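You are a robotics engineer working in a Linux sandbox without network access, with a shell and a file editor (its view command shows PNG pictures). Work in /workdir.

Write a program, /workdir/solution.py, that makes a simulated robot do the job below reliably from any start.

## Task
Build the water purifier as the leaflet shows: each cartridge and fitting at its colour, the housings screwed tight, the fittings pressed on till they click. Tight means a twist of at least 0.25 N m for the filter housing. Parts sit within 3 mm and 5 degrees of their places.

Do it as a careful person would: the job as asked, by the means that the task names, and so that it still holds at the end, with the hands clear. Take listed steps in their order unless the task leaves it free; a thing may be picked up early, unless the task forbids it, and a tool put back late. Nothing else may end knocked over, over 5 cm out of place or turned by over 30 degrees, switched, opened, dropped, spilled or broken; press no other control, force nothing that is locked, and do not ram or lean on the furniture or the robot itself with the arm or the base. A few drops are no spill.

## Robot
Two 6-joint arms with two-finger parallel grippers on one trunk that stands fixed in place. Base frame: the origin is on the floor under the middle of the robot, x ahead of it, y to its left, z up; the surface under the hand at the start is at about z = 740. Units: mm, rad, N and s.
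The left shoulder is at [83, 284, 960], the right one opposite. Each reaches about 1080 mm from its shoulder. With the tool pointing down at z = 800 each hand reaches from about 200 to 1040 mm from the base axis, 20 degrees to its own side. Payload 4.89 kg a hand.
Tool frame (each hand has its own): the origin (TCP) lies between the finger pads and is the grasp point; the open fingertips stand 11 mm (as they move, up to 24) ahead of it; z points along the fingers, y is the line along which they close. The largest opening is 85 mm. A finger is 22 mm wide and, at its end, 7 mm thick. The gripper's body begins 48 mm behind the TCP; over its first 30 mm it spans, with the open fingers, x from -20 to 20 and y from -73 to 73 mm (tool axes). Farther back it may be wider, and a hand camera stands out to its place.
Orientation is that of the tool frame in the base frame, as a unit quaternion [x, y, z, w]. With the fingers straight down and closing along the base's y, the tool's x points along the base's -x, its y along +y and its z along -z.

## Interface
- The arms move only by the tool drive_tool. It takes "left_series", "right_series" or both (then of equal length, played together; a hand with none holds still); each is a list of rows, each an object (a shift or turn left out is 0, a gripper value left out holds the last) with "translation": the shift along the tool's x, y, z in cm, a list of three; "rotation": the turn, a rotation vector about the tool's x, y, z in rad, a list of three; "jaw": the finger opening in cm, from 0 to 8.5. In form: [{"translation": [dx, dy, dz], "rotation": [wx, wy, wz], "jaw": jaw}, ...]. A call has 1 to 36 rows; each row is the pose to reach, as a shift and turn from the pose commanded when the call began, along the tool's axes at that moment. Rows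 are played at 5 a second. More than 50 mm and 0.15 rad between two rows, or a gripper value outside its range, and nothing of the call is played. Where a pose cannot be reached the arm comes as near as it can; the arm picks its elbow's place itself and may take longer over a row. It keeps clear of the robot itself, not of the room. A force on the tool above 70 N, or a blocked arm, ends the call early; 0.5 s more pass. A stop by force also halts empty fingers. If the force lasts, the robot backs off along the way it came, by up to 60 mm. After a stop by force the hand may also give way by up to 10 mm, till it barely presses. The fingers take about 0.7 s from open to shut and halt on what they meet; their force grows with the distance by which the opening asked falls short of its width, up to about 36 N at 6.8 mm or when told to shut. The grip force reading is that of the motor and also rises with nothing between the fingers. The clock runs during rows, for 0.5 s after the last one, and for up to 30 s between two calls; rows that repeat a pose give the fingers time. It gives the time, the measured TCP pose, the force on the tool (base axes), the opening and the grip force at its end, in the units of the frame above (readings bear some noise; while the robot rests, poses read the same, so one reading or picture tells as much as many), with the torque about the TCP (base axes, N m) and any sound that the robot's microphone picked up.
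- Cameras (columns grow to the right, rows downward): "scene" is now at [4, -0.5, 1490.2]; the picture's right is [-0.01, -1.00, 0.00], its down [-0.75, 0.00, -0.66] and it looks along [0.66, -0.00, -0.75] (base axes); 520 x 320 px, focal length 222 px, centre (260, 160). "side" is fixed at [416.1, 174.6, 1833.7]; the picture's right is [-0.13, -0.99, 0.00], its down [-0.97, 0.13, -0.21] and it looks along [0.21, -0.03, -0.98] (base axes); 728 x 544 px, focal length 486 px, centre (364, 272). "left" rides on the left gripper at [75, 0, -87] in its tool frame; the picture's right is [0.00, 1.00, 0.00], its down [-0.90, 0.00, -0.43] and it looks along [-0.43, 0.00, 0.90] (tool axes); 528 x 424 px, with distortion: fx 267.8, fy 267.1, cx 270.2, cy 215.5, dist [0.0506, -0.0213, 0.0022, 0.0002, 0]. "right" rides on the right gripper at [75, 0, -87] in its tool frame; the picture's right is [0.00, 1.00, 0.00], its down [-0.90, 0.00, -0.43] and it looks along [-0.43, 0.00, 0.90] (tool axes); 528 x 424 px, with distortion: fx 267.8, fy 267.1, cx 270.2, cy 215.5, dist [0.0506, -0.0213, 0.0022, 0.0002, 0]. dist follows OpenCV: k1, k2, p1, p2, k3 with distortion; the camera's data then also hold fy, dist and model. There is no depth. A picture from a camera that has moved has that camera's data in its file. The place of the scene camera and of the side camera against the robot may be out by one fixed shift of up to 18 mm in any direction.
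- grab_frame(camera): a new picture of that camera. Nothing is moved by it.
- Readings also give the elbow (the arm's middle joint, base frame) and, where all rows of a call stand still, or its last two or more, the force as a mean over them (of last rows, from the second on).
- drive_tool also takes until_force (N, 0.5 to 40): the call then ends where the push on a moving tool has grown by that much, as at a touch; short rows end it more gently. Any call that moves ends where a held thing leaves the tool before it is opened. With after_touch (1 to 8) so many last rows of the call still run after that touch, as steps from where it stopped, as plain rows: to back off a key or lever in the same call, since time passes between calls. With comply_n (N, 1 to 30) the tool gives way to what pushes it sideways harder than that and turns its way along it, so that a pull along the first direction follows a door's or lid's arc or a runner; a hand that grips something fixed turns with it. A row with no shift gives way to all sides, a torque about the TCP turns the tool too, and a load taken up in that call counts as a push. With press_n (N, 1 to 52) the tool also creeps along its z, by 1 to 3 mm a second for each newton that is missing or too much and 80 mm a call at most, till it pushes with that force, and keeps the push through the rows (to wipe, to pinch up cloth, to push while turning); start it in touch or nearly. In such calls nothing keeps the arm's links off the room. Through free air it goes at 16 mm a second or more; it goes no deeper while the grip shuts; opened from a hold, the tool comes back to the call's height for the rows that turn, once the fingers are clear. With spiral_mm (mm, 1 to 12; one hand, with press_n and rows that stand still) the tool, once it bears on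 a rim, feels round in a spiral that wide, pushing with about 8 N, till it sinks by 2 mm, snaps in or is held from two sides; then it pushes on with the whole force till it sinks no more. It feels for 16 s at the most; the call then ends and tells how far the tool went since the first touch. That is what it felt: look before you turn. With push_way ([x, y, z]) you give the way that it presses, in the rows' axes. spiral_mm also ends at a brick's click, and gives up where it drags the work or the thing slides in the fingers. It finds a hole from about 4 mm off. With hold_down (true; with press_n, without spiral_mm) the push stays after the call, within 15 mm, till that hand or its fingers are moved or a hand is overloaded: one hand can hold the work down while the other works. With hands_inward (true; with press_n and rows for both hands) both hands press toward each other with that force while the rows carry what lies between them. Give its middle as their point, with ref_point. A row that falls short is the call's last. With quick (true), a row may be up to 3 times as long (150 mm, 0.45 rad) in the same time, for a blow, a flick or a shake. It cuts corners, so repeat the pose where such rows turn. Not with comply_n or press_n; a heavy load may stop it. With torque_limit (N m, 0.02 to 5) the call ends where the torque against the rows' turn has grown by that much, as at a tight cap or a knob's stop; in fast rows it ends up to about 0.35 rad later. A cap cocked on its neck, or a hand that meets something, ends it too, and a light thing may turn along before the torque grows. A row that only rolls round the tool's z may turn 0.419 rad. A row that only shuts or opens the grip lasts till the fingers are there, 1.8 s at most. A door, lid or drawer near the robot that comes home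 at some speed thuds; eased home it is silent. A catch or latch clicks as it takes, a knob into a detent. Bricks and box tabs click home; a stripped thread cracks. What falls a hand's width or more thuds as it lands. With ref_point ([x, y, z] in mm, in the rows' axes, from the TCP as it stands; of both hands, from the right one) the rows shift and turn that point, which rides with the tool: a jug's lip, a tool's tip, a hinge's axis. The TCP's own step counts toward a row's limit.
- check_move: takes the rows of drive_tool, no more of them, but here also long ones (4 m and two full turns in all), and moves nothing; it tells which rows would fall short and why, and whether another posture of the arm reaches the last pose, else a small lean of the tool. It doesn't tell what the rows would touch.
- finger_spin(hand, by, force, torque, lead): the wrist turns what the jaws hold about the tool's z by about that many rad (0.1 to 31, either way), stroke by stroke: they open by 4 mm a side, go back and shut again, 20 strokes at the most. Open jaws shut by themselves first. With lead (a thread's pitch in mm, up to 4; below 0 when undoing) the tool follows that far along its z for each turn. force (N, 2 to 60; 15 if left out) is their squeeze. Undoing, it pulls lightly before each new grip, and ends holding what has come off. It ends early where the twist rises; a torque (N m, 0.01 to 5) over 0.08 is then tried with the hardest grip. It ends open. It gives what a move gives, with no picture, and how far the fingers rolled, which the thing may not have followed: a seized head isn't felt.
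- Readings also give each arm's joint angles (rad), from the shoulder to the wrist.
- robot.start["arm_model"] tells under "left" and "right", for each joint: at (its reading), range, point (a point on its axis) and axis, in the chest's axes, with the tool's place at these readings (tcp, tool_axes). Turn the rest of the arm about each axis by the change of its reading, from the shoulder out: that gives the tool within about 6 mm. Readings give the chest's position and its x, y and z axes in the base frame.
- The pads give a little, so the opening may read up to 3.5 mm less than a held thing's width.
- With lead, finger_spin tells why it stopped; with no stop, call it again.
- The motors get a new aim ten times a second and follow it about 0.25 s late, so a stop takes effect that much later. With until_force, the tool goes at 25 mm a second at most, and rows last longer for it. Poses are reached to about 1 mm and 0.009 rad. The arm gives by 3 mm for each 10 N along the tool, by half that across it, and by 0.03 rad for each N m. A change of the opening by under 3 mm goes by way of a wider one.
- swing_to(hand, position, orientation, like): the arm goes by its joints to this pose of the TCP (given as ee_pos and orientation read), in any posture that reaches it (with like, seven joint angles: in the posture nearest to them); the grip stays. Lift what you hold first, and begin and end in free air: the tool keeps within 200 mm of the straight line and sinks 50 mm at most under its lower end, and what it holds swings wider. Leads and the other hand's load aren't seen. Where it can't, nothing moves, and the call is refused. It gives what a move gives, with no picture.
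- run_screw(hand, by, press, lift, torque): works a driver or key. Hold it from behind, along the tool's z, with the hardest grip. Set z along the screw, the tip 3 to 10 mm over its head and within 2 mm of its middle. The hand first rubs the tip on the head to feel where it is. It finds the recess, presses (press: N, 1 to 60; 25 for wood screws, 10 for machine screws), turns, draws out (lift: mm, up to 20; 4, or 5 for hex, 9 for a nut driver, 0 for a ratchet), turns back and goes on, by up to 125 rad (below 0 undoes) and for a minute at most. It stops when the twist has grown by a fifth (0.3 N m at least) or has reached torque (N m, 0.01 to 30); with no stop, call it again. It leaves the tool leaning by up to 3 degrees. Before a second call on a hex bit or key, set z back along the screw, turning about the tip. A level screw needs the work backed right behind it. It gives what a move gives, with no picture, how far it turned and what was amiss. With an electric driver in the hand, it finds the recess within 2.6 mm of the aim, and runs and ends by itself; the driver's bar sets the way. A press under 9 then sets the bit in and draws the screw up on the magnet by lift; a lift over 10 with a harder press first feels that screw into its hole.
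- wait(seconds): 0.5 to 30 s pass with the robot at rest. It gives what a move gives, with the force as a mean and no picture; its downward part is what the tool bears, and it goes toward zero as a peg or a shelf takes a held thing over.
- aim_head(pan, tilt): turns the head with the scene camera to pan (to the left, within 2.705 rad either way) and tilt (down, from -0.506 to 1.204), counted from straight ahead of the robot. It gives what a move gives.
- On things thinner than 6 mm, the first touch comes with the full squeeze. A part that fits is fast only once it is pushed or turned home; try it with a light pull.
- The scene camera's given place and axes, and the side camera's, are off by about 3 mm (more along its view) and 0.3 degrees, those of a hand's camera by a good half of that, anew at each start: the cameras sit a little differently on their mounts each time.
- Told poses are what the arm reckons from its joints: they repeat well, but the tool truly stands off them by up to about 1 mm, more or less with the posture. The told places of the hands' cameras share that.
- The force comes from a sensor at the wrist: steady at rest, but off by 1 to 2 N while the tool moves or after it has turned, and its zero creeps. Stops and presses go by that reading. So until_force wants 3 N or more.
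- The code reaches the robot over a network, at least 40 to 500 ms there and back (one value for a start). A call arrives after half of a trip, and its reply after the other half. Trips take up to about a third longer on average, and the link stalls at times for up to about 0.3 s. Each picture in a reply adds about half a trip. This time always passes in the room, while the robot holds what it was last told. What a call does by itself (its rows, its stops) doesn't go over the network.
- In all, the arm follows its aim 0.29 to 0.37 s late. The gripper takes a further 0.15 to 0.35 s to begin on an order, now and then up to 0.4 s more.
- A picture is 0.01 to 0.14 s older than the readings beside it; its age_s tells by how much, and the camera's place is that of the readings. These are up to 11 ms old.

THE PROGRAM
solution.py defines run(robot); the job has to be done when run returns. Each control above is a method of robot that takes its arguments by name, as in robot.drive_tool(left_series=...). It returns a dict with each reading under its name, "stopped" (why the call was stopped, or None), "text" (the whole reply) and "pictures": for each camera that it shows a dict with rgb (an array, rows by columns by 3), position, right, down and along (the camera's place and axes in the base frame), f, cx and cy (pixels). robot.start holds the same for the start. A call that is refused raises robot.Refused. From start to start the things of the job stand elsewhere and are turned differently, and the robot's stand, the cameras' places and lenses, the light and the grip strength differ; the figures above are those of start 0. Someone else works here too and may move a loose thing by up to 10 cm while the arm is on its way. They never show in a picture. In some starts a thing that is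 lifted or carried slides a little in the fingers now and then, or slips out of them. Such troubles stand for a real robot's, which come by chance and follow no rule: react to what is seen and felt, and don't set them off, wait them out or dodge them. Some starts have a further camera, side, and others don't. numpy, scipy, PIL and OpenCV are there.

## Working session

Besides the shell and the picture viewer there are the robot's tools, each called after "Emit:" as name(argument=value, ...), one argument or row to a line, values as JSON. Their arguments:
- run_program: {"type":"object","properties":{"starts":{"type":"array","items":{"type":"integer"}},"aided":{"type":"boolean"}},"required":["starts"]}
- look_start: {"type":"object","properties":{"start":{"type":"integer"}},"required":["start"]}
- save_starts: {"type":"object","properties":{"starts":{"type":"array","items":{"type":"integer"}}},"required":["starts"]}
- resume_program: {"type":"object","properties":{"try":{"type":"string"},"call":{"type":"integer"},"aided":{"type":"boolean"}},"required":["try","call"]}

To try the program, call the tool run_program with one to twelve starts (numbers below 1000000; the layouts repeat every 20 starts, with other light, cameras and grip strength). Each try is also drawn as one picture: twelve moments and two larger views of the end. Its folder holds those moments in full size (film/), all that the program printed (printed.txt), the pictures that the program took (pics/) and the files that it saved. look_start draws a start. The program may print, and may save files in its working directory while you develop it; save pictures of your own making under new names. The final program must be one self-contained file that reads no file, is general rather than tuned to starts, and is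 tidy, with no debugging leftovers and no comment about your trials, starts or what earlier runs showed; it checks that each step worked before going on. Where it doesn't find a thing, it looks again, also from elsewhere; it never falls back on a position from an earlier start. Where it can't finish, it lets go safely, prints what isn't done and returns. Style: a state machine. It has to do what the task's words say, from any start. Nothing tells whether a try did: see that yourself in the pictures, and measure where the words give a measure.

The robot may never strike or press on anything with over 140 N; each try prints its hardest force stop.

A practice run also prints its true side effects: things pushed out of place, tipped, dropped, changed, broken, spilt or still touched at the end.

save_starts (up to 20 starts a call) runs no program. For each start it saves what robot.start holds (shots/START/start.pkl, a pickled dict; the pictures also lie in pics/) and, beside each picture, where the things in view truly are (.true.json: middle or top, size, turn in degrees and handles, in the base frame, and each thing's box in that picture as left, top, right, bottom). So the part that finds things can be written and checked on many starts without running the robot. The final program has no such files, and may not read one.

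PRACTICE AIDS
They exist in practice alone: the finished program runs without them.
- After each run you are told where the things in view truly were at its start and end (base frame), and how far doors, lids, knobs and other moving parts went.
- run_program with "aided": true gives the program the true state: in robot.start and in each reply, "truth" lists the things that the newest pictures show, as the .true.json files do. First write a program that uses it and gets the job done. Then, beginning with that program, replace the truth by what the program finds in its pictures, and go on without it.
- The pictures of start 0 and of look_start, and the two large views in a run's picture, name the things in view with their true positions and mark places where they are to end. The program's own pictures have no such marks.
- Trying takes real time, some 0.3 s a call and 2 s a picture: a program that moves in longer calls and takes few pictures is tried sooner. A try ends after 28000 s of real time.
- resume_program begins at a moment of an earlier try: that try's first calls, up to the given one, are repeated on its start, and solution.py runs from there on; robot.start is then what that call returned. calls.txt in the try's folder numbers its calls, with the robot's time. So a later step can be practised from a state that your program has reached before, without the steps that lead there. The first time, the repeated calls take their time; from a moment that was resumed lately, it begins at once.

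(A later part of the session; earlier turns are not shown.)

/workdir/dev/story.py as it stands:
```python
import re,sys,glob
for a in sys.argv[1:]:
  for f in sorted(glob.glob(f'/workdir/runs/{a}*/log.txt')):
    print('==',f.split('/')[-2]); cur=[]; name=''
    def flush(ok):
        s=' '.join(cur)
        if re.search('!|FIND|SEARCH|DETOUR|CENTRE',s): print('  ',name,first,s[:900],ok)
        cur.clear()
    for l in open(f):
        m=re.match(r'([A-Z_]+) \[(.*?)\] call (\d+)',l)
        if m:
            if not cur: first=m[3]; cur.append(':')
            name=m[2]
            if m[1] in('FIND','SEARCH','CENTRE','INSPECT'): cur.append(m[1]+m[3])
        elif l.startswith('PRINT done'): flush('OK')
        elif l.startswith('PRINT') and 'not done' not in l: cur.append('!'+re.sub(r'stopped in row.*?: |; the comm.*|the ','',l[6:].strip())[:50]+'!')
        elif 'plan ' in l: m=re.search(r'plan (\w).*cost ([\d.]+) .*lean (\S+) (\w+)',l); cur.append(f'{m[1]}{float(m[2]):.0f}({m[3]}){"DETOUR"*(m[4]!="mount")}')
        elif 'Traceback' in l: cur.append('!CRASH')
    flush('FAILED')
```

```bash
cd /workdir && cat src/50_plan.py dev/harness.py
```

```text
# ------------------------------------------------------------------ planning

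ROOMY = 12.0
TIGHT = 2.0
LIFT = 35.0


@dataclass(eq=False)
class Hold:
    """A way to hold a part: the tool's pose in the part's frame, and how far it backs off to be clear.
    Holds of one family differ only in their heading.  A makeshift hold serves only to move a part aside."""
    width: float
    pose: np.ndarray
    cost: float
    family: int
    makeshift: bool = False
    back: float = 0.0

    @property
    def opening(self):
        return self.width + (6 if self.makeshift else 12)

    def backed(self, tool, share=1.0):
        return tool @ shift(0, 0, -share * self.back)

    def turning(self, angle, lead=0.0):
        """The tool's move, in its own frame, that screws the part down by an angle."""
        return inverse(self.pose) @ shift(0, 0, -lead * angle / (2 * np.pi)) @ turn(-angle * Z) @ self.pose


def clear_holds(body, holds, gap):
    """Those of the holds in which the hand clears the part itself."""
    for hold in holds:
        hold.back = tip_ahead(hold.width) - apply(inverse(hold.pose), body.points)[:, 2].min() + 22
        way = np.array([hold.backed(hold.pose, share) for share in np.linspace(0, 1, 8)])
        balls = carried(way, hand_balls(hold.opening))
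        if (body.distance(balls[..., :3]) - balls[..., 3]).min() > gap:
            yield hold


@functools.lru_cache(None)
def proper_holds(kind):
    holds, tilts = [], {way * tilt for way in (-1, 1) for tilt in (0, 10, 20, 30, 45, 60, 90, 120, 135, 150, 180)}
    for family, (grip, tilt) in enumerate(itertools.product(kind.grips, sorted(tilts))):
        leaning = turn(deg(tilt) * Y) @ FINGERS_DOWN @ shift(0, 0, grip.beyond - tip_ahead(grip.width))
        holds += [Hold(grip.width, shift(grip.point) @ turn(deg(angle) * Z) @ leaning, grip.cost, family)
                  for angle in grip.headings]
    return list(clear_holds(kind.body, holds, 4))


def makeshift_holds(thing):
    """Pinches from above with the fingertips, across any of a part's solids and at any heading."""
    body, across, holds = thing.kind.body, np.arange(-40, 41), []
    between = np.array([[(x, y, z) for y in across] for x in (-11, -5, 0, 5, 11) for z in (0, -6, -14)])
    cores = np.vstack([solid.core for solid in body.solids])
    for point, angle, tilt in itertools.product(cores, range(0, 360, 15), (-25, 0, 25)):
        pose = placed(inverse(thing.pose) @ turn(deg(angle) * Z) @ turn(deg(tilt) * Y) @ FINGERS_DOWN, point)
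        air = across[body.distance(apply(pose, between)).min(0) > 0]
        low, high = air[air < 0].max(initial=-WIDEST), air[air > 0].min(initial=WIDEST)
        width = float(high - low - 1)
        if width < 70:
            pose = pose @ shift(0, (low + high) / 2, 1.5 - tip_ahead(width))
            holds.append(Hold(width, pose, width / 5 + np.linalg.norm(point - body.middle) / 20, len(holds), True))
    return list(clear_holds(body, holds, 1.5))


@dataclass
class Options:
    """What it costs each hand, by each of the holds, to take or leave a thing somewhere."""
    holds: list
    costs: np.ndarray


@dataclass
class Plan:
    """A hand takes a thing by a hold and brings it to a goal, which is its seat or a free spot."""
    cost: float
    hand: "Hand"
    thing: Thing
    hold: Hold
    goal: np.ndarray
    mounts: bool = True

    @property
    def grasp(self):
        return self.thing.pose @ self.hold.pose


def cheapest(plans):
    return min((plan for plan in plans if plan and np.isfinite(plan.cost)), key=lambda plan: plan.cost, default=None)


class Planner:
    """Chooses holds, spots and ways that keep a hand clear of the scene and of the other hand.
    It shuns the tool poses at which something went wrong, the more so for the hand to which it happened."""

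    def __init__(self, scene, hands):
        self.scene, self.hands = scene, hands
        self.shunned = []

    def room(self, hand, tools, of_hand, skip, enough):
        """How far the hand stays from everything at each pose, counted up to `enough`."""
        balls = hand.arm.balls(tools, of_hand)
        points, radii = balls[..., :3], balls[..., 3]
        low, high = points.reshape(-1, 3).min(0), points.reshape(-1, 3).max(0)
        gaps = np.minimum(radii + enough, self.scene.from_wall(points))
        for thing in self.scene.besides(skip):
            if np.linalg.norm(thing.middle - thing.middle.clip(low, high)) < thing.kind.body.extent + 60 + enough:
                level = points[..., 2] - radii - enough < thing.top
                gaps[level] = thing.distance(points[level], gaps[level])
        for other in self.hands:
            if other is not hand:
                gaps = np.minimum(gaps, other.distance_when_parked(points))
        grounded = points[..., 2] - 1.15 * radii - self.scene.level < TRAY_FLOOR
        grounded[grounded] = (points[..., 2] - 1.15 * radii)[grounded] < self.scene.floor(points[grounded])
        return np.where(grounded, 0, gaps - radii).min(-1)

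    def lift(self, thing, pose):
        """How far a thing moves straight up from a pose; a housing on the base has to clear its cartridge."""
        return HOUSING.body.height if thing.kind is HOUSING and self.scene.on_deck(pose[:3, 3]) else LIFT

    def options(self, thing, pose, holds):
        """The options to take or leave the thing at a pose."""
        tools, rise = pose @ np.array([hold.pose for hold in holds]), self.lift(thing, pose)
        lean = np.degrees(np.arccos(np.clip(-tools[:, 2, 2], -1, 1)))
        moves = [-share * np.array([[hold.back] for hold in holds]) * tools[:, :3, 2] for share in (0, 0.3, 0.6, 1)]
        sweeps = np.repeat(tools[:, None], 6, 1)
        sweeps[..., :3, 3] += np.stack(np.broadcast_arrays(*moves, rise / 2 * Z, rise * Z), 1)
        costs = np.array([hand.arm.strain(sweeps).max(1) for hand in self.hands])
        costs += lean / 12 + 2 * ramp(lean, 45, 62) + [hold.cost for hold in holds]
        for hand, other in self.shunned:
            near = np.linalg.norm(tools[:, :3, 3] - other[:3, 3], axis=1) < 25
            costs += 3 * near * ramp((tools[:, :3, :3] * other[:3, :3]).sum((1, 2)), 2.5, 3)
            costs[self.hands.index(hand)] += 2 * near
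        costs[:, (lean > 62) | (abs(tools[:, 2, 1]) > 0.25)] = np.inf
        openings = np.array([hold.opening for hold in holds])
        for (k, hand), opening in itertools.product(enumerate(self.hands), set(openings)):
            fair = np.isfinite(costs[k]) & (openings == opening)
            if fair.any():
                room = self.room(hand, sweeps[fair], hand_balls(opening), thing, ROOMY).min(1)
                least = 0.1 if holds[0].makeshift else TIGHT
                costs[k, fair] += np.where(room > least, 4 * ramp(room, ROOMY, least) ** 2, np.inf)
        return Options(holds, costs)

    def pairing(self, thing, taking, goal, leaving, mounts=True):
        """The best plan by the options to take the thing and to leave it at the goal."""
        holds = taking.holds
        poses, families = np.array([hold.pose for hold in holds]), np.array([hold.family for hold in holds])
        any_heading = thing.kind.round and not (mounts and thing.kind.keyed)
        first, second = np.nonzero(families[:, None] == families if any_heading else np.eye(len(holds)))
        plans = []
        for k, hand in enumerate(self.hands):
            now, then, last = (hand.arm.roll(tools) for tools in (hand.tool, thing.pose @ poses, goal @ poses))
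            costs = taking.costs[k, first] + leaving.costs[k, second] + 0.3 * hand.parked
            costs += 0.15 * (abs(then[first] - now) + abs(last[second] - then[first]))
            hold, seated = holds[first[costs.argmin()]], holds[second[costs.argmin()]]
            plans.append(Plan(costs.min(), hand, thing, hold, goal @ seated.pose @ inverse(hold.pose), mounts))
        return cheapest(plans)

    def free_spots(self, thing, near, count):
        """Places on the bare table with room round them, the handiest first."""
        points = np.mgrid[400:900:12, -500:500:12, self.scene.level:self.scene.level + 1].reshape(3, -1).T
        room = np.minimum(self.scene.margin(points) - 15, 90) * ~self.scene.on_tray(points, 0)
        for other in self.scene.besides(thing):
            room = other.distance(points + 10 * Z, room)
        costs = np.linalg.norm(points - near, axis=1) - 4 * room
        costs[room < thing.kind.body.half[:2].max() + 12] = np.inf
        spots = []
        while len(spots) < count and np.isfinite(costs.min()):
            spots.append(points[costs.argmin()])
            costs[np.linalg.norm(points - spots[-1], axis=1) < 90] = np.inf
        return spots

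    def stopovers(self, thing, taking, spots, rest):
        """Plans that leave the thing at one of the spots, resting in the given way.  A spout stands only on its peg."""
        pegged = thing.kind is SPOUT and rest[2, 2] > 0.95
        spots = [self.scene.spout_peg] if pegged else spots
        angles = range(0, 360, 45 if has_heading(thing.kind, rest) else 360)
        for spot, angle in itertools.product(spots, angles) if np.isfinite(taking.costs.min()) else ():
            goal = shift(spot) @ turn(deg(angle) * Z) @ rest
            points = apply(goal, thing.kind.body.points)
            if pegged or min(other.distance(points, 10).min() for other in self.scene.besides(thing)) > 8:
                plan = self.pairing(thing, taking, goal, self.options(thing, goal, taking.holds), mounts=False)
                if plan:
                    yield replace(plan, cost=plan.cost + 4)

    def mounting(self, things, seat):
        """The best next move that brings one of the things to the seat, or nearer to it.  A part may first
        have to be stood up, before that laid on its side, or turned where it lies."""
        kind, holds = things[0].kind, proper_holds(things[0].kind)
        leaving = self.options(things[0], seat, holds)
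        takings = {thing: self.options(thing, thing.pose, holds) for thing in things}
        standing, *tipped = kind.resting()

        def direct(thing, taking):
            heading_unsure = kind.keyed and not thing.upright
            return None if heading_unsure else self.pairing(thing, taking, seat, leaving)

        def stood_up(thing, taking):
            spot = np.append(thing.middle[:2], self.scene.level)
            return cheapest([direct(thing, taking), *self.stopovers(thing, taking, [spot], standing)])

        def detours(thing, taking, rest, sequel):
            spots, pose = self.free_spots(thing, (thing.middle + seat[:3, 3]) / 2, 5), thing.pose
            for plan in self.stopovers(thing, taking, spots, rest):
                thing.pose = plan.goal
                onward = sequel(thing, self.options(thing, plan.goal, holds))
                thing.pose = pose
                yield onward and replace(plan, cost=plan.cost + onward.cost)

        def by_standing(thing):
            return detours(thing, takings[thing], standing, direct)

        def by_laying(thing):
            level = [rest for rest in tipped if abs(rest[2, 2]) < 0.1]
            return (plan for rest in level for plan in detours(thing, takings[thing], rest, stood_up))

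        def by_turning(thing):
            return detours(thing, self.options(thing, thing.pose, makeshift_holds(thing)), thing.rest, stood_up)

        best = cheapest(direct(thing, takings[thing]) for thing in things)
        for dear, way in ((9, by_standing), (22, by_laying), (np.inf, by_turning)):
            if not best or best.cost > dear:
                best = cheapest([best, *(plan for thing in things for plan in way(thing))])
        return best or self.clearing(things)

    def removal(self, thing):
        """A plan that takes a part to a free spot: standing if it can, else as it lies."""
        def by(holds, rest):
            return cheapest(self.stopovers(thing, self.options(thing, thing.pose, holds), spots, rest))

        spots = self.free_spots(thing, thing.middle, 3)
        return by(proper_holds(thing.kind), next(thing.kind.resting())) or by(makeshift_holds(thing), thing.rest)

    def clearing(self, things):
        """A plan that takes one of the things out of a cramped place, or else a loose part that is in the way."""
        def gap(other):
            return min(other.distance(thing.middle[None], 100)[0] * (other is not thing) for thing in things)

        loose = [other for kind in KIT for other in self.scene.loose(kind) if gap(other) < 90]
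        return next(filter(None, map(self.removal, sorted(loose, key=gap))), None)

    def still_clear(self, plan):
        tools = np.array([shift(0, 0, 1) @ plan.grasp])
        return self.room(plan.hand, tools, hand_balls(plan.hold.opening), plan.thing, ROOMY)[0] > 0

    def viewpoint(self, plan):
        """A clear pose above the grasp, and beside it if there is room, that shows the part from a second angle."""
        hand, opening, before = plan.hand, plan.hold.opening, plan.hold.backed(plan.grasp)
        rise = max(self.scene.level + 180 - before[2, 3], 40)
        raised = (shift(0, 0, rise) @ before, before @ shift(0, 0, -rise), before)
        tools = np.array([hand.arm.within_reach(tool @ shift(0, side, 0)) for tool in raised for side in (45, -45, 0)])
        seen = np.array([self.scene.in_sight(plan.thing, hand.outlook(tool, opening)) for tool in tools])
        return tools[(self.room(hand, tools, hand_balls(opening), None, 25) + 20 * seen.clip(0, 0.8)).round().argmax()]

    def spin(self, hand, tool, hold, thing):
        """The longest range of the last joint through which the hand can turn round the thing."""
        rolls = np.linspace(-2.9, 2.9, 59)
        tools = np.array([tool @ hold.turning(angle) for angle in hand.arm.roll(tool) - rolls])
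        room = self.room(hand, tools, hand_balls(hold.opening), thing, ROOMY)
        clear = np.isfinite(hand.arm.strain(tools) + hand.arm.strain(hold.backed(tools))) & (room > TIGHT)
        runs = [[roll for roll, _ in run] for free, run in itertools.groupby(zip(rolls, clear), lambda e: e[1]) if free]
        longest = max(runs, key=len, default=[0])
        return longest[0], longest[-1]

    def screwing(self, thing, seat):
        """A plan that takes a seated housing at the start of the longest stroke; a far one with a leaning hand."""
        steep = {hold.family: hold for hold in proper_holds(thing.kind) if hold.pose[2, 2] < -0.9}
        plans = []
        for hand, hold in itertools.product(self.hands, steep.values()):
            low, high = self.spin(hand, seat @ hold.pose, hold, thing)
            start = seat @ hold.pose @ hold.turning(hand.arm.roll(seat @ hold.pose) - high)
            cost = hand.arm.strain(hold.backed(start)) + 0.5 * hand.parked + 100 * (1 + hold.pose[2, 2]) + low - high
            plans.append(Plan(cost if high - low > 0.6 else np.inf, hand, thing, hold, start @ inverse(hold.pose)))
        return cheapest(plans)

    def route(self, hand, goal, of_hand, skip, slope=0.0):
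        """The corners of the shortest clear way to the goal: straight, or up, across and down again.
        Where it cannot rise or sink on the spot, it does so over a share of the way, the slope."""
        start, best, least = hand.tool, None, np.inf
        inward = slope * (goal - start)[:2, 3]
        for level in np.arange(min(start[2, 3], goal[2, 3]), 1280, 30):
            raised = [hand.arm.within_reach(shift(way * inward, level - end[2, 3]) @ end)
                      for end, way in ((start, 1), (goal, -1)) if level > end[2, 3] + 5]
            corners = [start, *raised, goal]
            tools = np.array(sum((hand.arm.line(a, b, 10, 0.07) for a, b in zip(corners, corners[1:])), [start]))
            if len(tools) > least:
                break
            room = self.room(hand, tools, of_hand, skip, 25)
            passable = room[-1] > -2 and room.min() > min(TIGHT, room[0] - 1, room[-1] - 1)
            cost = len(tools) + (((25 - room) / 5) ** 2).sum() + 30 * np.isinf(hand.arm.strain(tools[2:-1])).sum()
            if passable and cost < least:
                best, least = corners[1:], cost
        return best if best or slope > 0.3 else self.route(hand, goal, of_hand, skip, slope + 0.2)


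# ================= development harness =================
import pickle, time, os, traceback
np.set_printoptions(precision=1, suppress=True, linewidth=200)
_log = open('log.txt', 'w', buffering=1)
_print = print
def log(*a): _log.write(' '.join(map(str, a)) + '\n')
def print(*a):
    log('PRINT', *a)
KINDS = {k.name: k for k in [TABLE, BASE, LEAFLET, TRAY, *RACKS, *KIT]}
def tilt_of(P): return np.degrees(np.arccos(np.clip(P[2, 2], -1, 1)))
def snapshot(j):
    th = j.scene.things
    return dict(table=j.scene.table, things=[(t.kind.name, t.pose.copy(), t.mounted) for t in th], steps=[(s.place.copy(), th.index(s.thing) if s.thing in th else None, s.turned, s.fast, s.done) for s in j.steps], hand=j.hand.name,
                cams={h.name: (h.mount, h.white) for h in j.hands}, held=j.held, tools={h.name: (h.tool, h.opening) for h in j.hands},
                target=th.index(j.plan.thing) if j.plan and j.plan.thing in th else None, state=getattr(j, '_state', None))
class Rec:
    def __init__(s, robot):
        s.r = robot; s.start = dict(robot.start); s.Refused = robot.Refused; s.n = 0; s.job = None; s.known = []; s.truth = []; s.t = 0
        s.f = open('rec.pkl', 'wb')
        s.rng = np.random.default_rng(int(sum(int(p['rgb'].sum()) for p in s.start.get('pictures', {}).values())))
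        s.slips = [int(s.rng.choice(g)) for g in globals().get('SLIPS', ())]; log('SLIPS', s.slips)
    def __getattr__(s, name):
        def call(**k):
            j = s.job; key = j.hand.name + '_series' if j else ''
            if name == 'drive_tool' and getattr(j, '_state', '') == 'carry' and j.steps.index(j.step) in s.slips and len(k[key]) > 3:
                s.slips.remove(j.steps.index(j.step)); cut = s.rng.integers(3, len(k[key]) + 1); rows = k[key] = k[key][:cut]
                for row in rows[-3:]: row['jaw'] = (j.hand.opening + 10) / 10
                s.r.drive_tool(**k); s.n += 1; o = dict(s.r.drive_tool(**{key: [{'jaw': 0}]})); o['stopped'] = 'INJECTED slip'
            else: o = getattr(s.r, name)(**k)
            s.n += 1; s.t = o.get('t', s.t)
            s.truth = o.get('truth') or []
            rec = dict(n=s.n, name=name, args=k, reply={a: b for a, b in o.items() if a != 'pictures'})
            if name == 'grab_frame':
                rec['snap'] = snapshot(j); p = dict(o['pictures'][k['camera']]); p['png'] = cv2.imencode('.png', p.pop('rgb'))[1]; rec['picture'] = p; log(f'  {s.n} pic {k["camera"]}')
            else:
                h = j.hand.name; opts = {a: b for a, b in k.items() if 'series' not in a and a != 'push_way'}
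                rows = k.get(h + '_series') or []
                heard = [l for l in o['text'].split('\n') if not l.startswith(('left', 'right', 'chest', 'head pan', 't:', 'stopped in'))]
                if h + '_ee_pos' in o:
                    log(f"  {s.n} t{s.t:.0f} {h[0]} {name if name != 'drive_tool' else len(rows)}{' jaw%.0f' % (rows[-1]['jaw'] * 10) if rows and 'jaw' in rows[-1] else ''} {opts or ''} p{np.array(o[h+'_ee_pos'])} r{o[h+'_joint angles'][6]:.2f} F{np.array(o[h+'_ft_force'])} Tz{o[h+'_wrist_torque'][2]} w{o[h+'_width']} g{o[h+'_finger_force']:.0f}",
                        ('STOP ' + o['stopped'].split('): ')[-1].replace('the force on the tool changed by as much as was asked', 'touch').split('; the commanded')[0].replace('it sank and bears again, or is held from two sides', 'sank')[:120]) if o['stopped'] else '', '|'.join(heard).replace(' tool went since the first touch', '')[:200])
            pickle.dump(rec, s.f); s.f.flush()
            return o
        return call
    def true(s, thing):
        c = [t for t in s.truth if t['name'].endswith(thing.kind.name)]
        if not c: return ''
        t = min(c, key=lambda t: np.linalg.norm(t['centre'] - thing.middle))
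        return f"ERR{thing.middle - t['centre']} tilt {tilt_of(thing.pose):.0f}/{t['tilt']}" + (f" yaw {np.degrees(heading(thing.pose[:, 0])):.1f}/{t['yaw']}" if thing.kind.keyed or thing.kind is BASE else '')
_fit = fit
def fit(body, pose, views, ways, *a, **k):
    P, q = _fit(body, pose, views, ways, *a, **k)
    st = [f.name for f in traceback.extract_stack(limit=5)]
    if not ({'readings', 'furniture', 'with_heading'} & set(st) or 'measure' in st and 'confirm' in st):
        nm = [n for n, kd in KINDS.items() if kd.body is body]
        rev = any(f.name == 'review' for f in traceback.extract_stack(limit=5))
        if not rev or q < 0.4:
            log(f"      {'review' if rev else 'fit'} {nm[0] if nm else '?'} v{len(views)} w{len(ways)} d{apply(P, body.middle) - apply(pose, body.middle)} r{np.degrees(rotvec_of(P @ inverse(pose)))} q{q:.2f}")
    return P, q
def run(robot):
    R = Rec(robot)
    if RESUME:
        sn = pickle.load(open(RESUME, 'rb')); R.start.setdefault('arm_model', sn['arm_model']); R.n = sn['n']
        if 'left_ee_pos' not in R.start: R.start.update(robot.wait(seconds=0.5)); R.n += 1
    j = R.job = Job(R); t0 = time.time()
    def wrap_state(name):
        f = getattr(j, name)
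        def g():
            p0 = j.plan; j._state = name; c0 = time.process_time()
            if name == 'choose':
                pickle.dump({**snapshot(j), 'n': R.n, 'arm_model': R.start['arm_model']}, open(f'snap{R.n}.pkl', 'wb'))
            log(f"{name.upper()} [{j.step.kind.name if j.step else '-'}] call {R.n}")
            try: out = f()
            except (Trouble, robot.Refused): raise
            except Exception: log(traceback.format_exc()); raise
            p = j.plan
            if name == 'survey':
                for t in j.scene.things: log('    ', t.kind.name, t.middle, R.true(t))
                for h in j.hands: log('    mount', h.mount[:3, 3] - CAMERA_MOUNT[:3, 3], np.degrees(rotvec_of(inverse(CAMERA_MOUNT) @ h.mount)) * 10)
            elif name == 'choose' and out is State.AIM:
                log(f"    plan {p.hand.name} {p.thing.kind.name} at {p.thing.middle} cost {p.cost:.1f} w{p.hold.width} lean {180 - tilt_of(p.grasp):.0f}/{180 - tilt_of(p.goal @ p.hold.pose):.0f} {'mount' if p.mounts else 'DETOUR'} {p.goal[:3, 3]} cpu {time.process_time() - c0:.1f}")
            elif (p := p or p0) and R.truth:
                if j.held is not None: p.thing.pose = j.hand.tool @ j.held
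                log('    =>', R.true(p.thing), '| base', R.true(j.scene.base) if name in ('carry', 'align', 'verify', 'screw') else '')
            return out
        setattr(j, name, g)
    for st in State: wrap_state(st.name.lower())
    if RESUME:
        j.scene.table = sn['table']; j.scene.things = [Thing(KINDS[n], p, m) for n, p, m in sn['things']]
        for s, (pl, i, tu, fa, s.done) in zip(j.steps, sn['steps']): s.place, s.thing, s.turned, s.fast = pl, (None if i is None else j.scene.things[i]), tu, fa
        for h in j.hands: h.mount, h.white = sn['cams'][h.name]; h.look()
        j.hand = [h for h in j.hands if h.name == sn['hand']][0]
        j.survey = lambda: State.CHOOSE
    if ONLY:
        sv = j.survey
        def survey():
            out = sv()
            if out is State.CHOOSE:
                for i, s in enumerate(j.steps):
                    if i not in ONLY and not s.done:
                        s.turned, s.fast, s.done = 19, True, True; s.thing = Thing(s.kind, j.scene.base.pose @ s.seat, True)
                        if i < min(ONLY) or s.kind is HOUSING and 12 <= max(ONLY) and min(ONLY) >= 9: j.scene.things.append(s.thing)
            return out
        j.survey = survey; j.inspect = lambda: State.CHOOSE
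    experiment(j, R) if 'experiment' in globals() else j.run()
    log(f'END t={R.t} real={time.time() - t0:.0f} left={[s.kind.name for s in j.steps if not s.done]}')
    _print(f'END t={R.t} left={[s.kind.name for s in j.steps if not s.done]}')
```

Emit:
run_program(
  starts=[79,70,71,73,75,76,77,78],
  aided=true,
)

```text
start 79: the program ran to its end; ended at 326 s after 146 calls; force stops 0; side effects: none; picture: runs/022_start79/film.png
truly, at the start (base frame, mm): purifier base middle [837.0, -67.0, 768.0], turned -88.0 degrees; sealing ring middle [633.0, 330.0, 754.0], turned -90.0 degrees; sediment cartridge middle [941.0, -536.0, 785.0], turned -120.0 degrees; top bung middle [585.0, 18.0, 750.0], turned -72.0 degrees; sealing ring middle [633.0, 240.0, 754.0], turned -90.0 degrees; carbon cartridge middle [845.0, -302.0, 789.0], turned -4.0 degrees; top bung middle [959.0, 201.0, 750.0], turned -9.0 degrees; sealing ring middle [633.0, 150.0, 754.0], turned -90.0 degrees; membrane cartridge middle [810.0, -363.0, 789.0], turned 93.0 degrees; top bung middle [617.0, -90.0, 750.0], turned -44.0 degrees; filter housing middle [945.0, 283.0, 797.0], turned 58.0 degrees; filter housing middle [749.0, 186.0, 801.0], turned -156.0 degrees; filter housing middle [833.0, 150.0, 801.0], turned -90.0 degrees; inlet elbow middle [720.0, -565.0, 756.0], turned 152.0 degrees; pressure gauge middle [845.0, -446.0, 758.0], turned -22.0 degrees; tap knob middle [778.0, -582.0, 753.0], turned 166.0 degrees
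truly, at the end (base frame, mm): purifier base middle [833.0, -71.0, 768.0], turned -88.0 degrees; sealing ring middle [633.0, 330.0, 754.0], turned -90.0 degrees; sediment cartridge middle [941.0, -536.0, 785.0], turned -120.0 degrees; top bung middle [585.0, 18.0, 750.0], turned -72.0 degrees; sealing ring middle [860.0, 14.0, 773.0], turned -104.0 degrees; carbon cartridge middle [845.0, -302.0, 789.0], turned -4.0 degrees; top bung middle [959.0, 201.0, 750.0], turned -9.0 degrees; sealing ring middle [826.0, -33.0, 775.0], turned -106.0 degrees; membrane cartridge middle [810.0, -363.0, 789.0], turned 93.0 degrees; top bung middle [617.0, -90.0, 750.0], turned -44.0 degrees; filter housing middle [945.0, 283.0, 797.0], turned 58.0 degrees; filter housing middle [749.0, 186.0, 801.0], turned -156.0 degrees; filter housing middle [833.0, 150.0, 801.0], turned -90.0 degrees; inlet elbow middle [720.0, -565.0, 756.0], turned 152.0 degrees; pressure gauge middle [845.0, -446.0, 758.0], turned -22.0 degrees; tap knob middle [778.0, -582.0, 753.0], turned 166.0 degrees
END t=326.2 left=['sealing ring', 'sealing ring', 'sediment cartridge', 'carbon cartridge', 'membrane cartridge', 'top bung', 'top bung', 'top bung', 'filter housing', 'filter housing', 'filter housing', 'tap knob', 'pressure gauge', 'spout', 'inlet elbow']

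start 70: the program ran to its end; ended at 940 s after 452 calls; force stops 0; side effects: none; picture: runs/022_start70/film.png
truly, at the start (base frame, mm): purifier base middle [632.0, -141.0, 768.0], turned -164.0 degrees; sealing ring middle [536.0, 222.0, 754.0], turned -89.0 degrees; sediment cartridge middle [879.0, -577.0, 785.0], turned -34.0 degrees; top bung middle [691.0, 347.0, 750.0], turned -20.0 degrees; sealing ring middle [537.0, 132.0, 754.0], turned -89.0 degrees; carbon cartridge middle [818.0, -384.0, 785.0], turned -98.0 degrees; top bung middle [545.0, 335.0, 750.0], turned -131.0 degrees; sealing ring middle [537.0, 42.0, 754.0], turned -89.0 degrees; membrane cartridge middle [713.0, -532.0, 789.0], turned -62.0 degrees; top bung middle [459.0, 157.0, 750.0], turned -102.0 degrees; filter housing middle [875.0, 250.0, 797.0], turned -113.0 degrees; filter housing middle [746.0, 213.0, 801.0], turned -59.0 degrees; filter housing middle [757.0, 93.0, 801.0], turned -74.0 degrees; inlet elbow middle [450.0, -178.0, 756.0], turned -87.0 degrees; pressure gauge middle [551.0, -603.0, 758.0], turned -137.0 degrees; tap knob middle [562.0, -293.0, 753.0], turned -145.0 degrees
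truly, at the end (base frame, mm): purifier base middle [631.0, -141.0, 768.0], turned -164.0 degrees; sealing ring middle [720.0, -147.0, 773.0], turned -118.0 degrees; sediment cartridge middle [720.0, -146.0, 829.0], turned 68.0 degrees; top bung middle [639.0, -169.0, 874.0], turned -64.0 degrees; sealing ring middle [639.0, -170.0, 773.0], turned -118.0 degrees; carbon cartridge middle [639.0, -169.0, 829.0], turned -81.0 degrees; top bung middle [720.0, -146.0, 874.0], turned -175.0 degrees; sealing ring middle [558.0, -193.0, 773.0], turned -119.0 degrees; membrane cartridge middle [559.0, -193.0, 829.0], turned -31.0 degrees; top bung middle [559.0, -194.0, 874.0], turned -131.0 degrees; filter housing middle [558.0, -193.0, 832.0], turned -139.0 degrees; filter housing middle [639.0, -170.0, 832.0], turned -94.0 degrees; filter housing middle [720.0, -147.0, 832.0], turned -96.0 degrees; inlet elbow middle [721.0, -74.0, 789.0], turned -166.0 degrees; pressure gauge middle [653.0, -93.0, 787.0], turned -164.0 degrees; tap knob middle [587.0, -112.0, 786.0], turned 97.0 degrees
END t=939.8 left=[]

start 71: the program ran to its end; ended at 1105 s after 520 calls; force stops 0; side effects: none; picture: runs/022_start71/film.png
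truly, at the start (base frame, mm): purifier base middle [599.0, 47.0, 768.0], turned 4.0 degrees; sealing ring middle [483.0, 430.0, 754.0], turned -90.0 degrees; sediment cartridge middle [825.0, -359.0, 785.0], turned 89.0 degrees; top bung middle [767.0, 427.0, 750.0], turned 121.0 degrees; sealing ring middle [483.0, 340.0, 754.0], turned -90.0 degrees; carbon cartridge middle [665.0, -166.0, 789.0], turned 149.0 degrees; top bung middle [455.0, 514.0, 750.0], turned -6.0 degrees; sealing ring middle [483.0, 250.0, 754.0], turned -90.0 degrees; membrane cartridge middle [794.0, -220.0, 785.0], turned 69.0 degrees; top bung middle [640.0, 182.0, 750.0], turned 150.0 degrees; filter housing middle [704.0, 446.0, 801.0], turned 174.0 degrees; filter housing middle [589.0, 382.0, 801.0], turned -130.0 degrees; filter housing middle [637.0, 265.0, 801.0], turned -144.0 degrees; inlet elbow middle [548.0, -205.0, 760.0], turned 172.0 degrees; pressure gauge middle [723.0, -144.0, 758.0], turned -94.0 degrees; tap knob middle [399.0, -181.0, 753.0], turned 62.0 degrees
truly, at the end (base frame, mm): purifier base middle [598.0, 47.0, 768.0], turned 4.0 degrees; sealing ring middle [595.0, 77.0, 773.0], turned -131.0 degrees; sediment cartridge middle [512.0, 71.0, 829.0], turned 133.0 degrees; top bung middle [511.0, 72.0, 874.0], turned 59.0 degrees; sealing ring middle [511.0, 71.0, 773.0], turned -115.0 degrees; carbon cartridge middle [595.0, 77.0, 829.0], turned 169.0 degrees; top bung middle [680.0, 82.0, 874.0], turned -170.0 degrees; sealing ring middle [679.0, 83.0, 773.0], turned -103.0 degrees; membrane cartridge middle [680.0, 83.0, 829.0], turned 66.0 degrees; top bung middle [595.0, 76.0, 874.0], turned 139.0 degrees; filter housing middle [595.0, 77.0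, 832.0], turned 128.0 degrees; filter housing middle [512.0, 71.0, 832.0], turned -164.0 degrees; filter housing middle [679.0, 83.0, 832.0], turned -161.0 degrees; inlet elbow middle [496.0, 0.0, 789.0], turned 3.0 degrees; pressure gauge middle [567.0, 5.0, 787.0], turned 5.0 degrees; tap knob middle [634.0, 10.0, 786.0], turned 140.0 degrees
END t=1105.1 left=[]

start 73: the program ran to its end; ended at 1065 s after 514 calls; force stops 0; side effects: none; picture: runs/022_start73/film.png
truly, at the start (base frame, mm): purifier base middle [563.0, -173.0, 768.0], turned -175.0 degrees; sealing ring middle [416.0, 264.0, 754.0], turned -89.0 degrees; sediment cartridge middle [577.0, -601.0, 785.0], turned 4.0 degrees; top bung middle [595.0, 392.0, 750.0], turned 166.0 degrees; sealing ring middle [418.0, 174.0, 754.0], turned -89.0 degrees; carbon cartridge middle [586.0, -314.0, 789.0], turned 162.0 degrees; top bung middle [665.0, 245.0, 754.0], turned 69.0 degrees; sealing ring middle [420.0, 84.0, 754.0], turned -89.0 degrees; membrane cartridge middle [588.0, -501.0, 789.0], turned -108.0 degrees; top bung middle [446.0, -44.0, 750.0], turned -20.0 degrees; filter housing middle [577.0, 267.0, 801.0], turned -112.0 degrees; filter housing middle [643.0, 116.0, 801.0], turned -169.0 degrees; filter housing middle [554.0, 83.0, 801.0], turned 105.0 degrees; inlet elbow middle [701.0, -397.0, 756.0], turned 88.0 degrees; pressure gauge middle [493.0, -604.0, 754.0], turned -90.0 degrees; tap knob middle [366.0, -311.0, 757.0], turned 76.0 degrees
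truly, at the end (base frame, mm): purifier base middle [563.0, -173.0, 768.0], turned -175.0 degrees; sealing ring middle [481.0, -210.0, 773.0], turned -128.0 degrees; sediment cartridge middle [650.0, -196.0, 829.0], turned 38.0 degrees; top bung middle [650.0, -196.0, 874.0], turned 126.0 degrees; sealing ring middle [649.0, -196.0, 773.0], turned -114.0 degrees; carbon cartridge middle [565.0, -203.0, 829.0], turned 64.0 degrees; top bung middle [564.0, -204.0, 874.0], turned 29.0 degrees; sealing ring middle [565.0, -204.0, 773.0], turned -98.0 degrees; membrane cartridge middle [482.0, -210.0, 829.0], turned -73.0 degrees; top bung middle [483.0, -211.0, 874.0], turned 53.0 degrees; filter housing middle [481.0, -210.0, 832.0], turned -159.0 degrees; filter housing middle [565.0, -203.0, 832.0], turned 158.0 degrees; filter housing middle [649.0, -196.0, 832.0], turned 74.0 degrees; inlet elbow middle [701.0, -397.0, 756.0], turned 88.0 degrees; pressure gauge middle [493.0, -604.0, 754.0], turned -90.0 degrees; tap knob middle [183.0, -95.0, 59.0], turned 38.0 degrees
END t=1064.6 left=['tap knob', 'pressure gauge', 'spout', 'inlet elbow']

start 75: the program ran to its end; ended at 1180 s after 578 calls; force stops 0; side effects: none; picture: runs/022_start75/film.png
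truly, at the start (base frame, mm): purifier base middle [518.0, -65.0, 768.0], turned -94.0 degrees; sealing ring middle [429.0, 328.0, 754.0], turned -91.0 degrees; sediment cartridge middle [782.0, -494.0, 785.0], turned -148.0 degrees; top bung middle [545.0, 275.0, 754.0], turned -127.0 degrees; sealing ring middle [427.0, 238.0, 754.0], turned -91.0 degrees; carbon cartridge middle [590.0, -283.0, 789.0], turned 129.0 degrees; top bung middle [673.0, 52.0, 750.0], turned 18.0 degrees; sealing ring middle [426.0, 148.0, 754.0], turned -91.0 degrees; membrane cartridge middle [656.0, -362.0, 789.0], turned 44.0 degrees; top bung middle [785.0, 195.0, 750.0], turned 124.0 degrees; filter housing middle [553.0, 466.0, 797.0], turned 16.0 degrees; filter housing middle [627.0, 235.0, 801.0], turned -91.0 degrees; filter housing middle [595.0, 151.0, 801.0], turned 27.0 degrees; inlet elbow middle [382.0, -159.0, 756.0], turned 35.0 degrees; pressure gauge middle [419.0, -370.0, 758.0], turned -107.0 degrees; tap knob middle [514.0, -549.0, 753.0], turned -22.0 degrees
truly, at the end (base frame, mm): purifier base middle [517.0, -66.0, 768.0], turned -94.0 degrees; sealing ring middle [541.0, -152.0, 773.0], turned -141.0 degrees; sediment cartridge middle [553.0, 16.0, 829.0], turned -108.0 degrees; top bung middle [552.0, 16.0, 874.0], turned -147.0 degrees; sealing ring middle [553.0, 16.0, 773.0], turned -109.0 degrees; carbon cartridge middle [547.0, -68.0, 829.0], turned 154.0 degrees; top bung middle [542.0, -152.0, 874.0], turned 79.0 degrees; sealing ring middle [547.0, -68.0, 773.0], turned -110.0 degrees; membrane cartridge middle [541.0, -152.0, 829.0], turned 63.0 degrees; top bung middle [547.0, -68.0, 874.0], turned 90.0 degrees; filter housing middle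 [541.0, -152.0, 832.0], turned 46.0 degrees; filter housing middle [547.0, -68.0, 832.0], turned -133.0 degrees; filter housing middle [553.0, 16.0, 832.0], turned 1.0 degrees; inlet elbow middle [169.0, -83.0, 55.0], turned 63.0 degrees; pressure gauge middle [480.0, -29.0, 787.0], turned -92.0 degrees; tap knob middle [475.0, -97.0, 786.0], turned -52.0 degrees
END t=1179.7 left=['inlet elbow']

start 76: the program ran to its end; ended at 1028 s after 468 calls; force stops 0; side effects: none; picture: runs/022_start76/film.png
truly, at the start (base frame, mm): purifier base middle [507.0, -11.0, 768.0], turned -17.0 degrees; sealing ring middle [423.0, 364.0, 754.0], turned -93.0 degrees; sediment cartridge middle [620.0, -509.0, 785.0], turned 159.0 degrees; top bung middle [716.0, 303.0, 750.0], turned 42.0 degrees; sealing ring middle [418.0, 275.0, 754.0], turned -93.0 degrees; carbon cartridge middle [654.0, -205.0, 789.0], turned 178.0 degrees; top bung middle [472.0, 157.0, 754.0], turned -51.0 degrees; sealing ring middle [412.0, 185.0, 754.0], turned -93.0 degrees; membrane cartridge middle [654.0, -339.0, 789.0], turned -39.0 degrees; top bung middle [637.0, 497.0, 750.0], turned 95.0 degrees; filter housing middle [642.0, 346.0, 801.0], turned 112.0 degrees; filter housing middle [617.0, 263.0, 801.0], turned -93.0 degrees; filter housing middle [557.0, 186.0, 801.0], turned 86.0 degrees; inlet elbow middle [525.0, -394.0, 760.0], turned -2.0 degrees; pressure gauge middle [442.0, -193.0, 758.0], turned -58.0 degrees; tap knob middle [580.0, -250.0, 757.0], turned 22.0 degrees
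truly, at the end (base frame, mm): purifier base middle [507.0, -12.0, 768.0], turned -17.0 degrees; sealing ring middle [516.0, 17.0, 773.0], turned -142.0 degrees; sediment cartridge middle [436.0, 43.0, 829.0], turned -144.0 degrees; top bung middle [596.0, -8.0, 874.0], turned 10.0 degrees; sealing ring middle [436.0, 43.0, 773.0], turned -126.0 degrees; carbon cartridge middle [517.0, 17.0, 829.0], turned -159.0 degrees; top bung middle [517.0, 17.0, 874.0], turned -66.0 degrees; sealing ring middle [596.0, -9.0, 773.0], turned -110.0 degrees; membrane cartridge middle [596.0, -8.0, 829.0], turned -12.0 degrees; top bung middle [437.0, 42.0, 874.0], turned 48.0 degrees; filter housing middle [596.0, -8.0, 832.0], turned 72.0 degrees; filter housing middle [516.0, 17.0, 832.0], turned -133.0 degrees; filter housing middle [436.0, 42.0, 832.0], turned 61.0 degrees; inlet elbow middle [395.0, -18.0, 789.0], turned -18.0 degrees; pressure gauge middle [463.0, -39.0, 787.0], turned -16.0 degrees; tap knob middle [527.0, -60.0, 786.0], turned 101.0 degrees
END t=1027.6 left=[]

start 77: the program ran to its end; ended at 1222 s after 538 calls; force stops 0; side effects: none; picture: runs/022_start77/film.png
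truly, at the start (base frame, mm): purifier base middle [637.0, -162.0, 768.0], turned -98.0 degrees; sealing ring middle [483.0, 230.0, 754.0], turned -90.0 degrees; sediment cartridge middle [527.0, -568.0, 789.0], turned -42.0 degrees; top bung middle [580.0, 271.0, 754.0], turned -86.0 degrees; sealing ring middle [483.0, 140.0, 754.0], turned -90.0 degrees; carbon cartridge middle [646.0, -355.0, 789.0], turned 83.0 degrees; top bung middle [413.0, -47.0, 750.0], turned -180.0 degrees; sealing ring middle [483.0, 50.0, 754.0], turned -90.0 degrees; membrane cartridge middle [665.0, -455.0, 789.0], turned -176.0 degrees; top bung middle [467.0, -95.0, 750.0], turned -38.0 degrees; filter housing middle [582.0, 179.0, 801.0], turned -127.0 degrees; filter housing middle [711.0, 132.0, 801.0], turned -123.0 degrees; filter housing middle [665.0, 39.0, 801.0], turned 45.0 degrees; inlet elbow middle [476.0, -247.0, 756.0], turned -131.0 degrees; pressure gauge middle [443.0, -456.0, 758.0], turned -52.0 degrees; tap knob middle [448.0, -153.0, 753.0], turned 60.0 degrees
truly, at the end (base frame, mm): purifier base middle [633.0, -160.0, 768.0], turned -98.0 degrees; sealing ring middle [674.0, -80.0, 773.0], turned -115.0 degrees; sediment cartridge middle [674.0, -80.0, 829.0], turned 10.0 degrees; top bung middle [652.0, -248.0, 874.0], turned -124.0 degrees; sealing ring middle [652.0, -247.0, 773.0], turned -144.0 degrees; carbon cartridge middle [663.0, -163.0, 829.0], turned 106.0 degrees; top bung middle [663.0, -163.0, 874.0], turned 158.0 degrees; sealing ring middle [663.0, -164.0, 773.0], turned -99.0 degrees; membrane cartridge middle [652.0, -247.0, 829.0], turned -161.0 degrees; top bung middle [675.0, -81.0, 874.0], turned -47.0 degrees; filter housing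 middle [674.0, -80.0, 832.0], turned -157.0 degrees; filter housing middle [652.0, -247.0, 832.0], turned -154.0 degrees; filter housing middle [663.0, -164.0, 832.0], turned 18.0 degrees; inlet elbow middle [607.0, -50.0, 789.0], turned -99.0 degrees; pressure gauge middle [598.0, -121.0, 787.0], turned -97.0 degrees; tap knob middle [589.0, -188.0, 786.0], turned 37.0 degrees
END t=1222.3 left=[]

start 78: the program ran to its end; ended at 1096 s after 533 calls; force stops 0; side effects: none; picture: runs/022_start78/film.png
truly, at the start (base frame, mm): purifier base middle [592.0, 8.0, 768.0], turned 170.0 degrees; sealing ring middle [481.0, 374.0, 754.0], turned -90.0 degrees; sediment cartridge middle [482.0, -289.0, 789.0], turned 82.0 degrees; top bung middle [599.0, 395.0, 754.0], turned -73.0 degrees; sealing ring middle [482.0, 284.0, 754.0], turned -90.0 degrees; carbon cartridge middle [733.0, -143.0, 785.0], turned 151.0 degrees; top bung middle [623.0, 161.0, 754.0], turned -154.0 degrees; sealing ring middle [482.0, 194.0, 754.0], turned -90.0 degrees; membrane cartridge middle [643.0, -269.0, 789.0], turned 138.0 degrees; top bung middle [397.0, 251.0, 752.0], turned -91.0 degrees; filter housing middle [672.0, 505.0, 797.0], turned -59.0 degrees; filter housing middle [857.0, 370.0, 797.0], turned -63.0 degrees; filter housing middle [792.0, 272.0, 797.0], turned 100.0 degrees; inlet elbow middle [672.0, -400.0, 760.0], turned 33.0 degrees; pressure gauge middle [663.0, -449.0, 758.0], turned 173.0 degrees; tap knob middle [744.0, -403.0, 753.0], turned 24.0 degrees
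truly, at the end (base frame, mm): purifier base middle [591.0, 8.0, 768.0], turned 170.0 degrees; sealing ring middle [503.0, -6.0, 773.0], turned -120.0 degrees; sediment cartridge middle [670.0, -36.0, 829.0], turned 102.0 degrees; top bung middle [669.0, -36.0, 874.0], turned -106.0 degrees; sealing ring middle [669.0, -35.0, 773.0], turned -115.0 degrees; carbon cartridge middle [586.0, -21.0, 829.0], turned 172.0 degrees; top bung middle [586.0, -21.0, 874.0], turned -164.0 degrees; sealing ring middle [586.0, -21.0, 773.0], turned -114.0 degrees; membrane cartridge middle [504.0, -6.0, 829.0], turned 177.0 degrees; top bung middle [504.0, -7.0, 874.0], turned 68.0 degrees; filter housing middle [504.0, -6.0, 832.0], turned 90.0 degrees; filter housing middle [586.0, -21.0, 832.0], turned -110.0 degrees; filter housing middle [669.0, -36.0, 832.0], turned 68.0 degrees; inlet elbow middle [702.0, 29.0, 788.0], turned 169.0 degrees; pressure gauge middle [632.0, 42.0, 787.0], turned 171.0 degrees; tap knob middle [565.0, 54.0, 786.0], turned -33.0 degrees
END t=1095.5 left=[]
```

```bash
cd /workdir && python dev/story.py 022 2>&1 | cut -c1-220 | head -150
```

```text
== 022_start70
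   sealing ring 0 : r4(0/0) !carry: INJECTED slip! FIND24 INSPECT28 r7(0/0) OK
   sediment cartridge 82 : r0(0/0) !carry: INJECTED slip! FIND93 r8(45/45) OK
   filter housing 276 : l0(0/0) !carry: INJECTED slip! FIND286 INSPECT290 r8(45/45) CENTRE313 OK
   pressure gauge 357 : r1(0/0) !carry: INJECTED slip! FIND368 r0(0/0) OK
   spout 389 : r2(4/0) !carry: INJECTED slip! FIND400 r14(30/60)DETOUR r1(4/0) OK
== 022_start71
   membrane cartridge 91 : r0(0/0) !carry: INJECTED slip! FIND101 INSPECT105 r0(0/0) OK
   top bung 125 : l4(0/0) !carry: INJECTED slip! FIND138 INSPECT142 l7(10/10) OK
   top bung 177 : l13(0/0)DETOUR l30(45/45)DETOUR l19(30/60)DETOUR l4(0/0) OK
   filter housing 280 : l0(0/0) !carry: INJECTED slip! FIND290 l0(0/0) CENTRE313 OK
   pressure gauge 400 : l2(0/0) !carry: INJECTED slip! FIND411 l10(34/30)DETOUR l0(0/0) OK
   spout 445 : l2(4/0) FIND449 r4(4/0) OK
   inlet elbow 471 : l2(0/0) !carry: INJECTED slip! FIND483 r20(30/60)DETOUR r2(0/0) OK
== 022_start73
   carbon cartridge 77 : r0(0/0) !carry: INJECTED slip! FIND87 INSPECT91 r10(30/60) FIND100 r29(0/0)DETOUR r8(45/45) OK
   top bung 151 : r4(0/0) !carry: INJECTED slip! FIND162 INSPECT166 r19(16/0)DETOUR INSPECT185 l4(0/0) OK
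   top bung 222 : l15(45/45)DETOUR l4(0/0) OK
   filter housing 293 : r0(0/0) !carry: INJECTED slip! FIND303 r0(0/0) CENTRE327 OK
   tap knob 402 : l1(0/0) !carry: INJECTED slip! FIND414 SEARCH419 INSPECT437 SEARCH441 SEARCH459 SEARCH477 SEARCH495 FAILED
== 022_start75
   membrane cartridge 92 : r0(0/0) !carry: INJECTED slip! FIND102 INSPECT106 r0(0/0) OK
   top bung 142 : r4(0/0) !carry: INJECTED slip! FIND152 INSPECT156 l7(0/0) OK
   top bung 177 : l20(25/25)DETOUR l26(45/45)DETOUR l16(45/45)DETOUR l4(0/0) OK
   filter housing 237 : l0(0/0) !carry: INJECTED slip! FIND248 l0(0/0) CENTRE271 OK
   filter housing 338 : l8(45/45) FIND340 r8(40/45) CENTRE365 OK
   tap knob 395 : r0(0/0) !carry: INJECTED slip! FIND406 INSPECT410 r3(10/10) OK
   inlet elbow 470 : l10(20/20) !carry: INJECTED slip! FIND483 SEARCH487 SEARCH505 SEARCH523 SEARCH541 SEARCH559 FAILED
== 022_start76
   sealing ring 29 : l4(0/0) !carry: INJECTED slip! FIND39 l4(0/0) OK
   carbon cartridge 91 : r0(0/0) !carry: INJECTED slip! FIND101 INSPECT105 r0(0/0) OK
   filter housing 232 : l0(0/0) !carry: INJECTED slip! FIND242 l0(0/0) CENTRE265 OK
   tap knob 334 : l0(0/0) !carry: INJECTED slip! FIND345 r0(0/0) OK
   inlet elbow 401 : r2(0/0) !carry: INJECTED slip! FIND412 r37(0/0)DETOUR r22(48/60)DETOUR r16(31/60)DETOUR r2(0/0) OK
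== 022_start77
   sealing ring 0 : l4(0/0) !carry: INJECTED slip! FIND24 l4(0/0) OK
   membrane cartridge 109 : r0(0/0) !carry: INJECTED slip! FIND119 INSPECT123 r0(0/0) OK
   filter housing 189 : r0(0/0) !carry: INJECTED slip! FIND200 r0(0/0) CENTRE224 OK
   pressure gauge 347 : r2(0/0) !carry: INJECTED slip! FIND358 SEARCH362 INSPECT375 r10(19/45)DETOUR r1(3/0) FIND397 r24(45/45)DETOUR r12(45/45)DETOUR r0(0/0) OK
   inlet elbow 463 : l3(10/10) !carry: INJECTED slip! FIND476 INSPECT480 r28(0/0)DETOUR r17(45/45)DETOUR FIND504 r18(45/45)DETOUR r2(0/0) OK
== 022_start78
   sealing ring 29 : l4(0/0) !insert: sealing ring did not go home! !insert: sealing ring did not go home! INSPECT59 r4(0/0) OK
   sealing ring 81 : l4(0/0) FIND84 r4(0/0) OK
   membrane cartridge 135 : r0(0/0) !carry: INJECTED slip! FIND145 INSPECT149 r0(0/0) OK
   top bung 201 : l16(2/0)DETOUR !carry: INJECTED slip! FIND211 r17(30/60)DETOUR r4(0/0) OK
   filter housing 331 : l0(0/0) !carry: INJECTED slip! FIND341 l9(30/60) CENTRE364 OK
   tap knob 400 : r4(0/0) !carry: INJECTED slip! FIND412 r24(45/45)DETOUR l9(45/45) OK
   inlet elbow 486 : r3(0/0) !carry: INJECTED slip! FIND497 r18(45/45)DETOUR r2(0/0) OK
== 022_start79
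   sealing ring 29 : r4(0/0) !carry: INJECTED slip! FIND42 INSPECT46 r33(0/0)DETOUR !lift: sealing ring is caught! FIND62 INSPECT66 r34(0/0)DETOUR !grasp: fingers did not get sealing ring! FIND81 SEARCH85 INSPECT103 r34(
```

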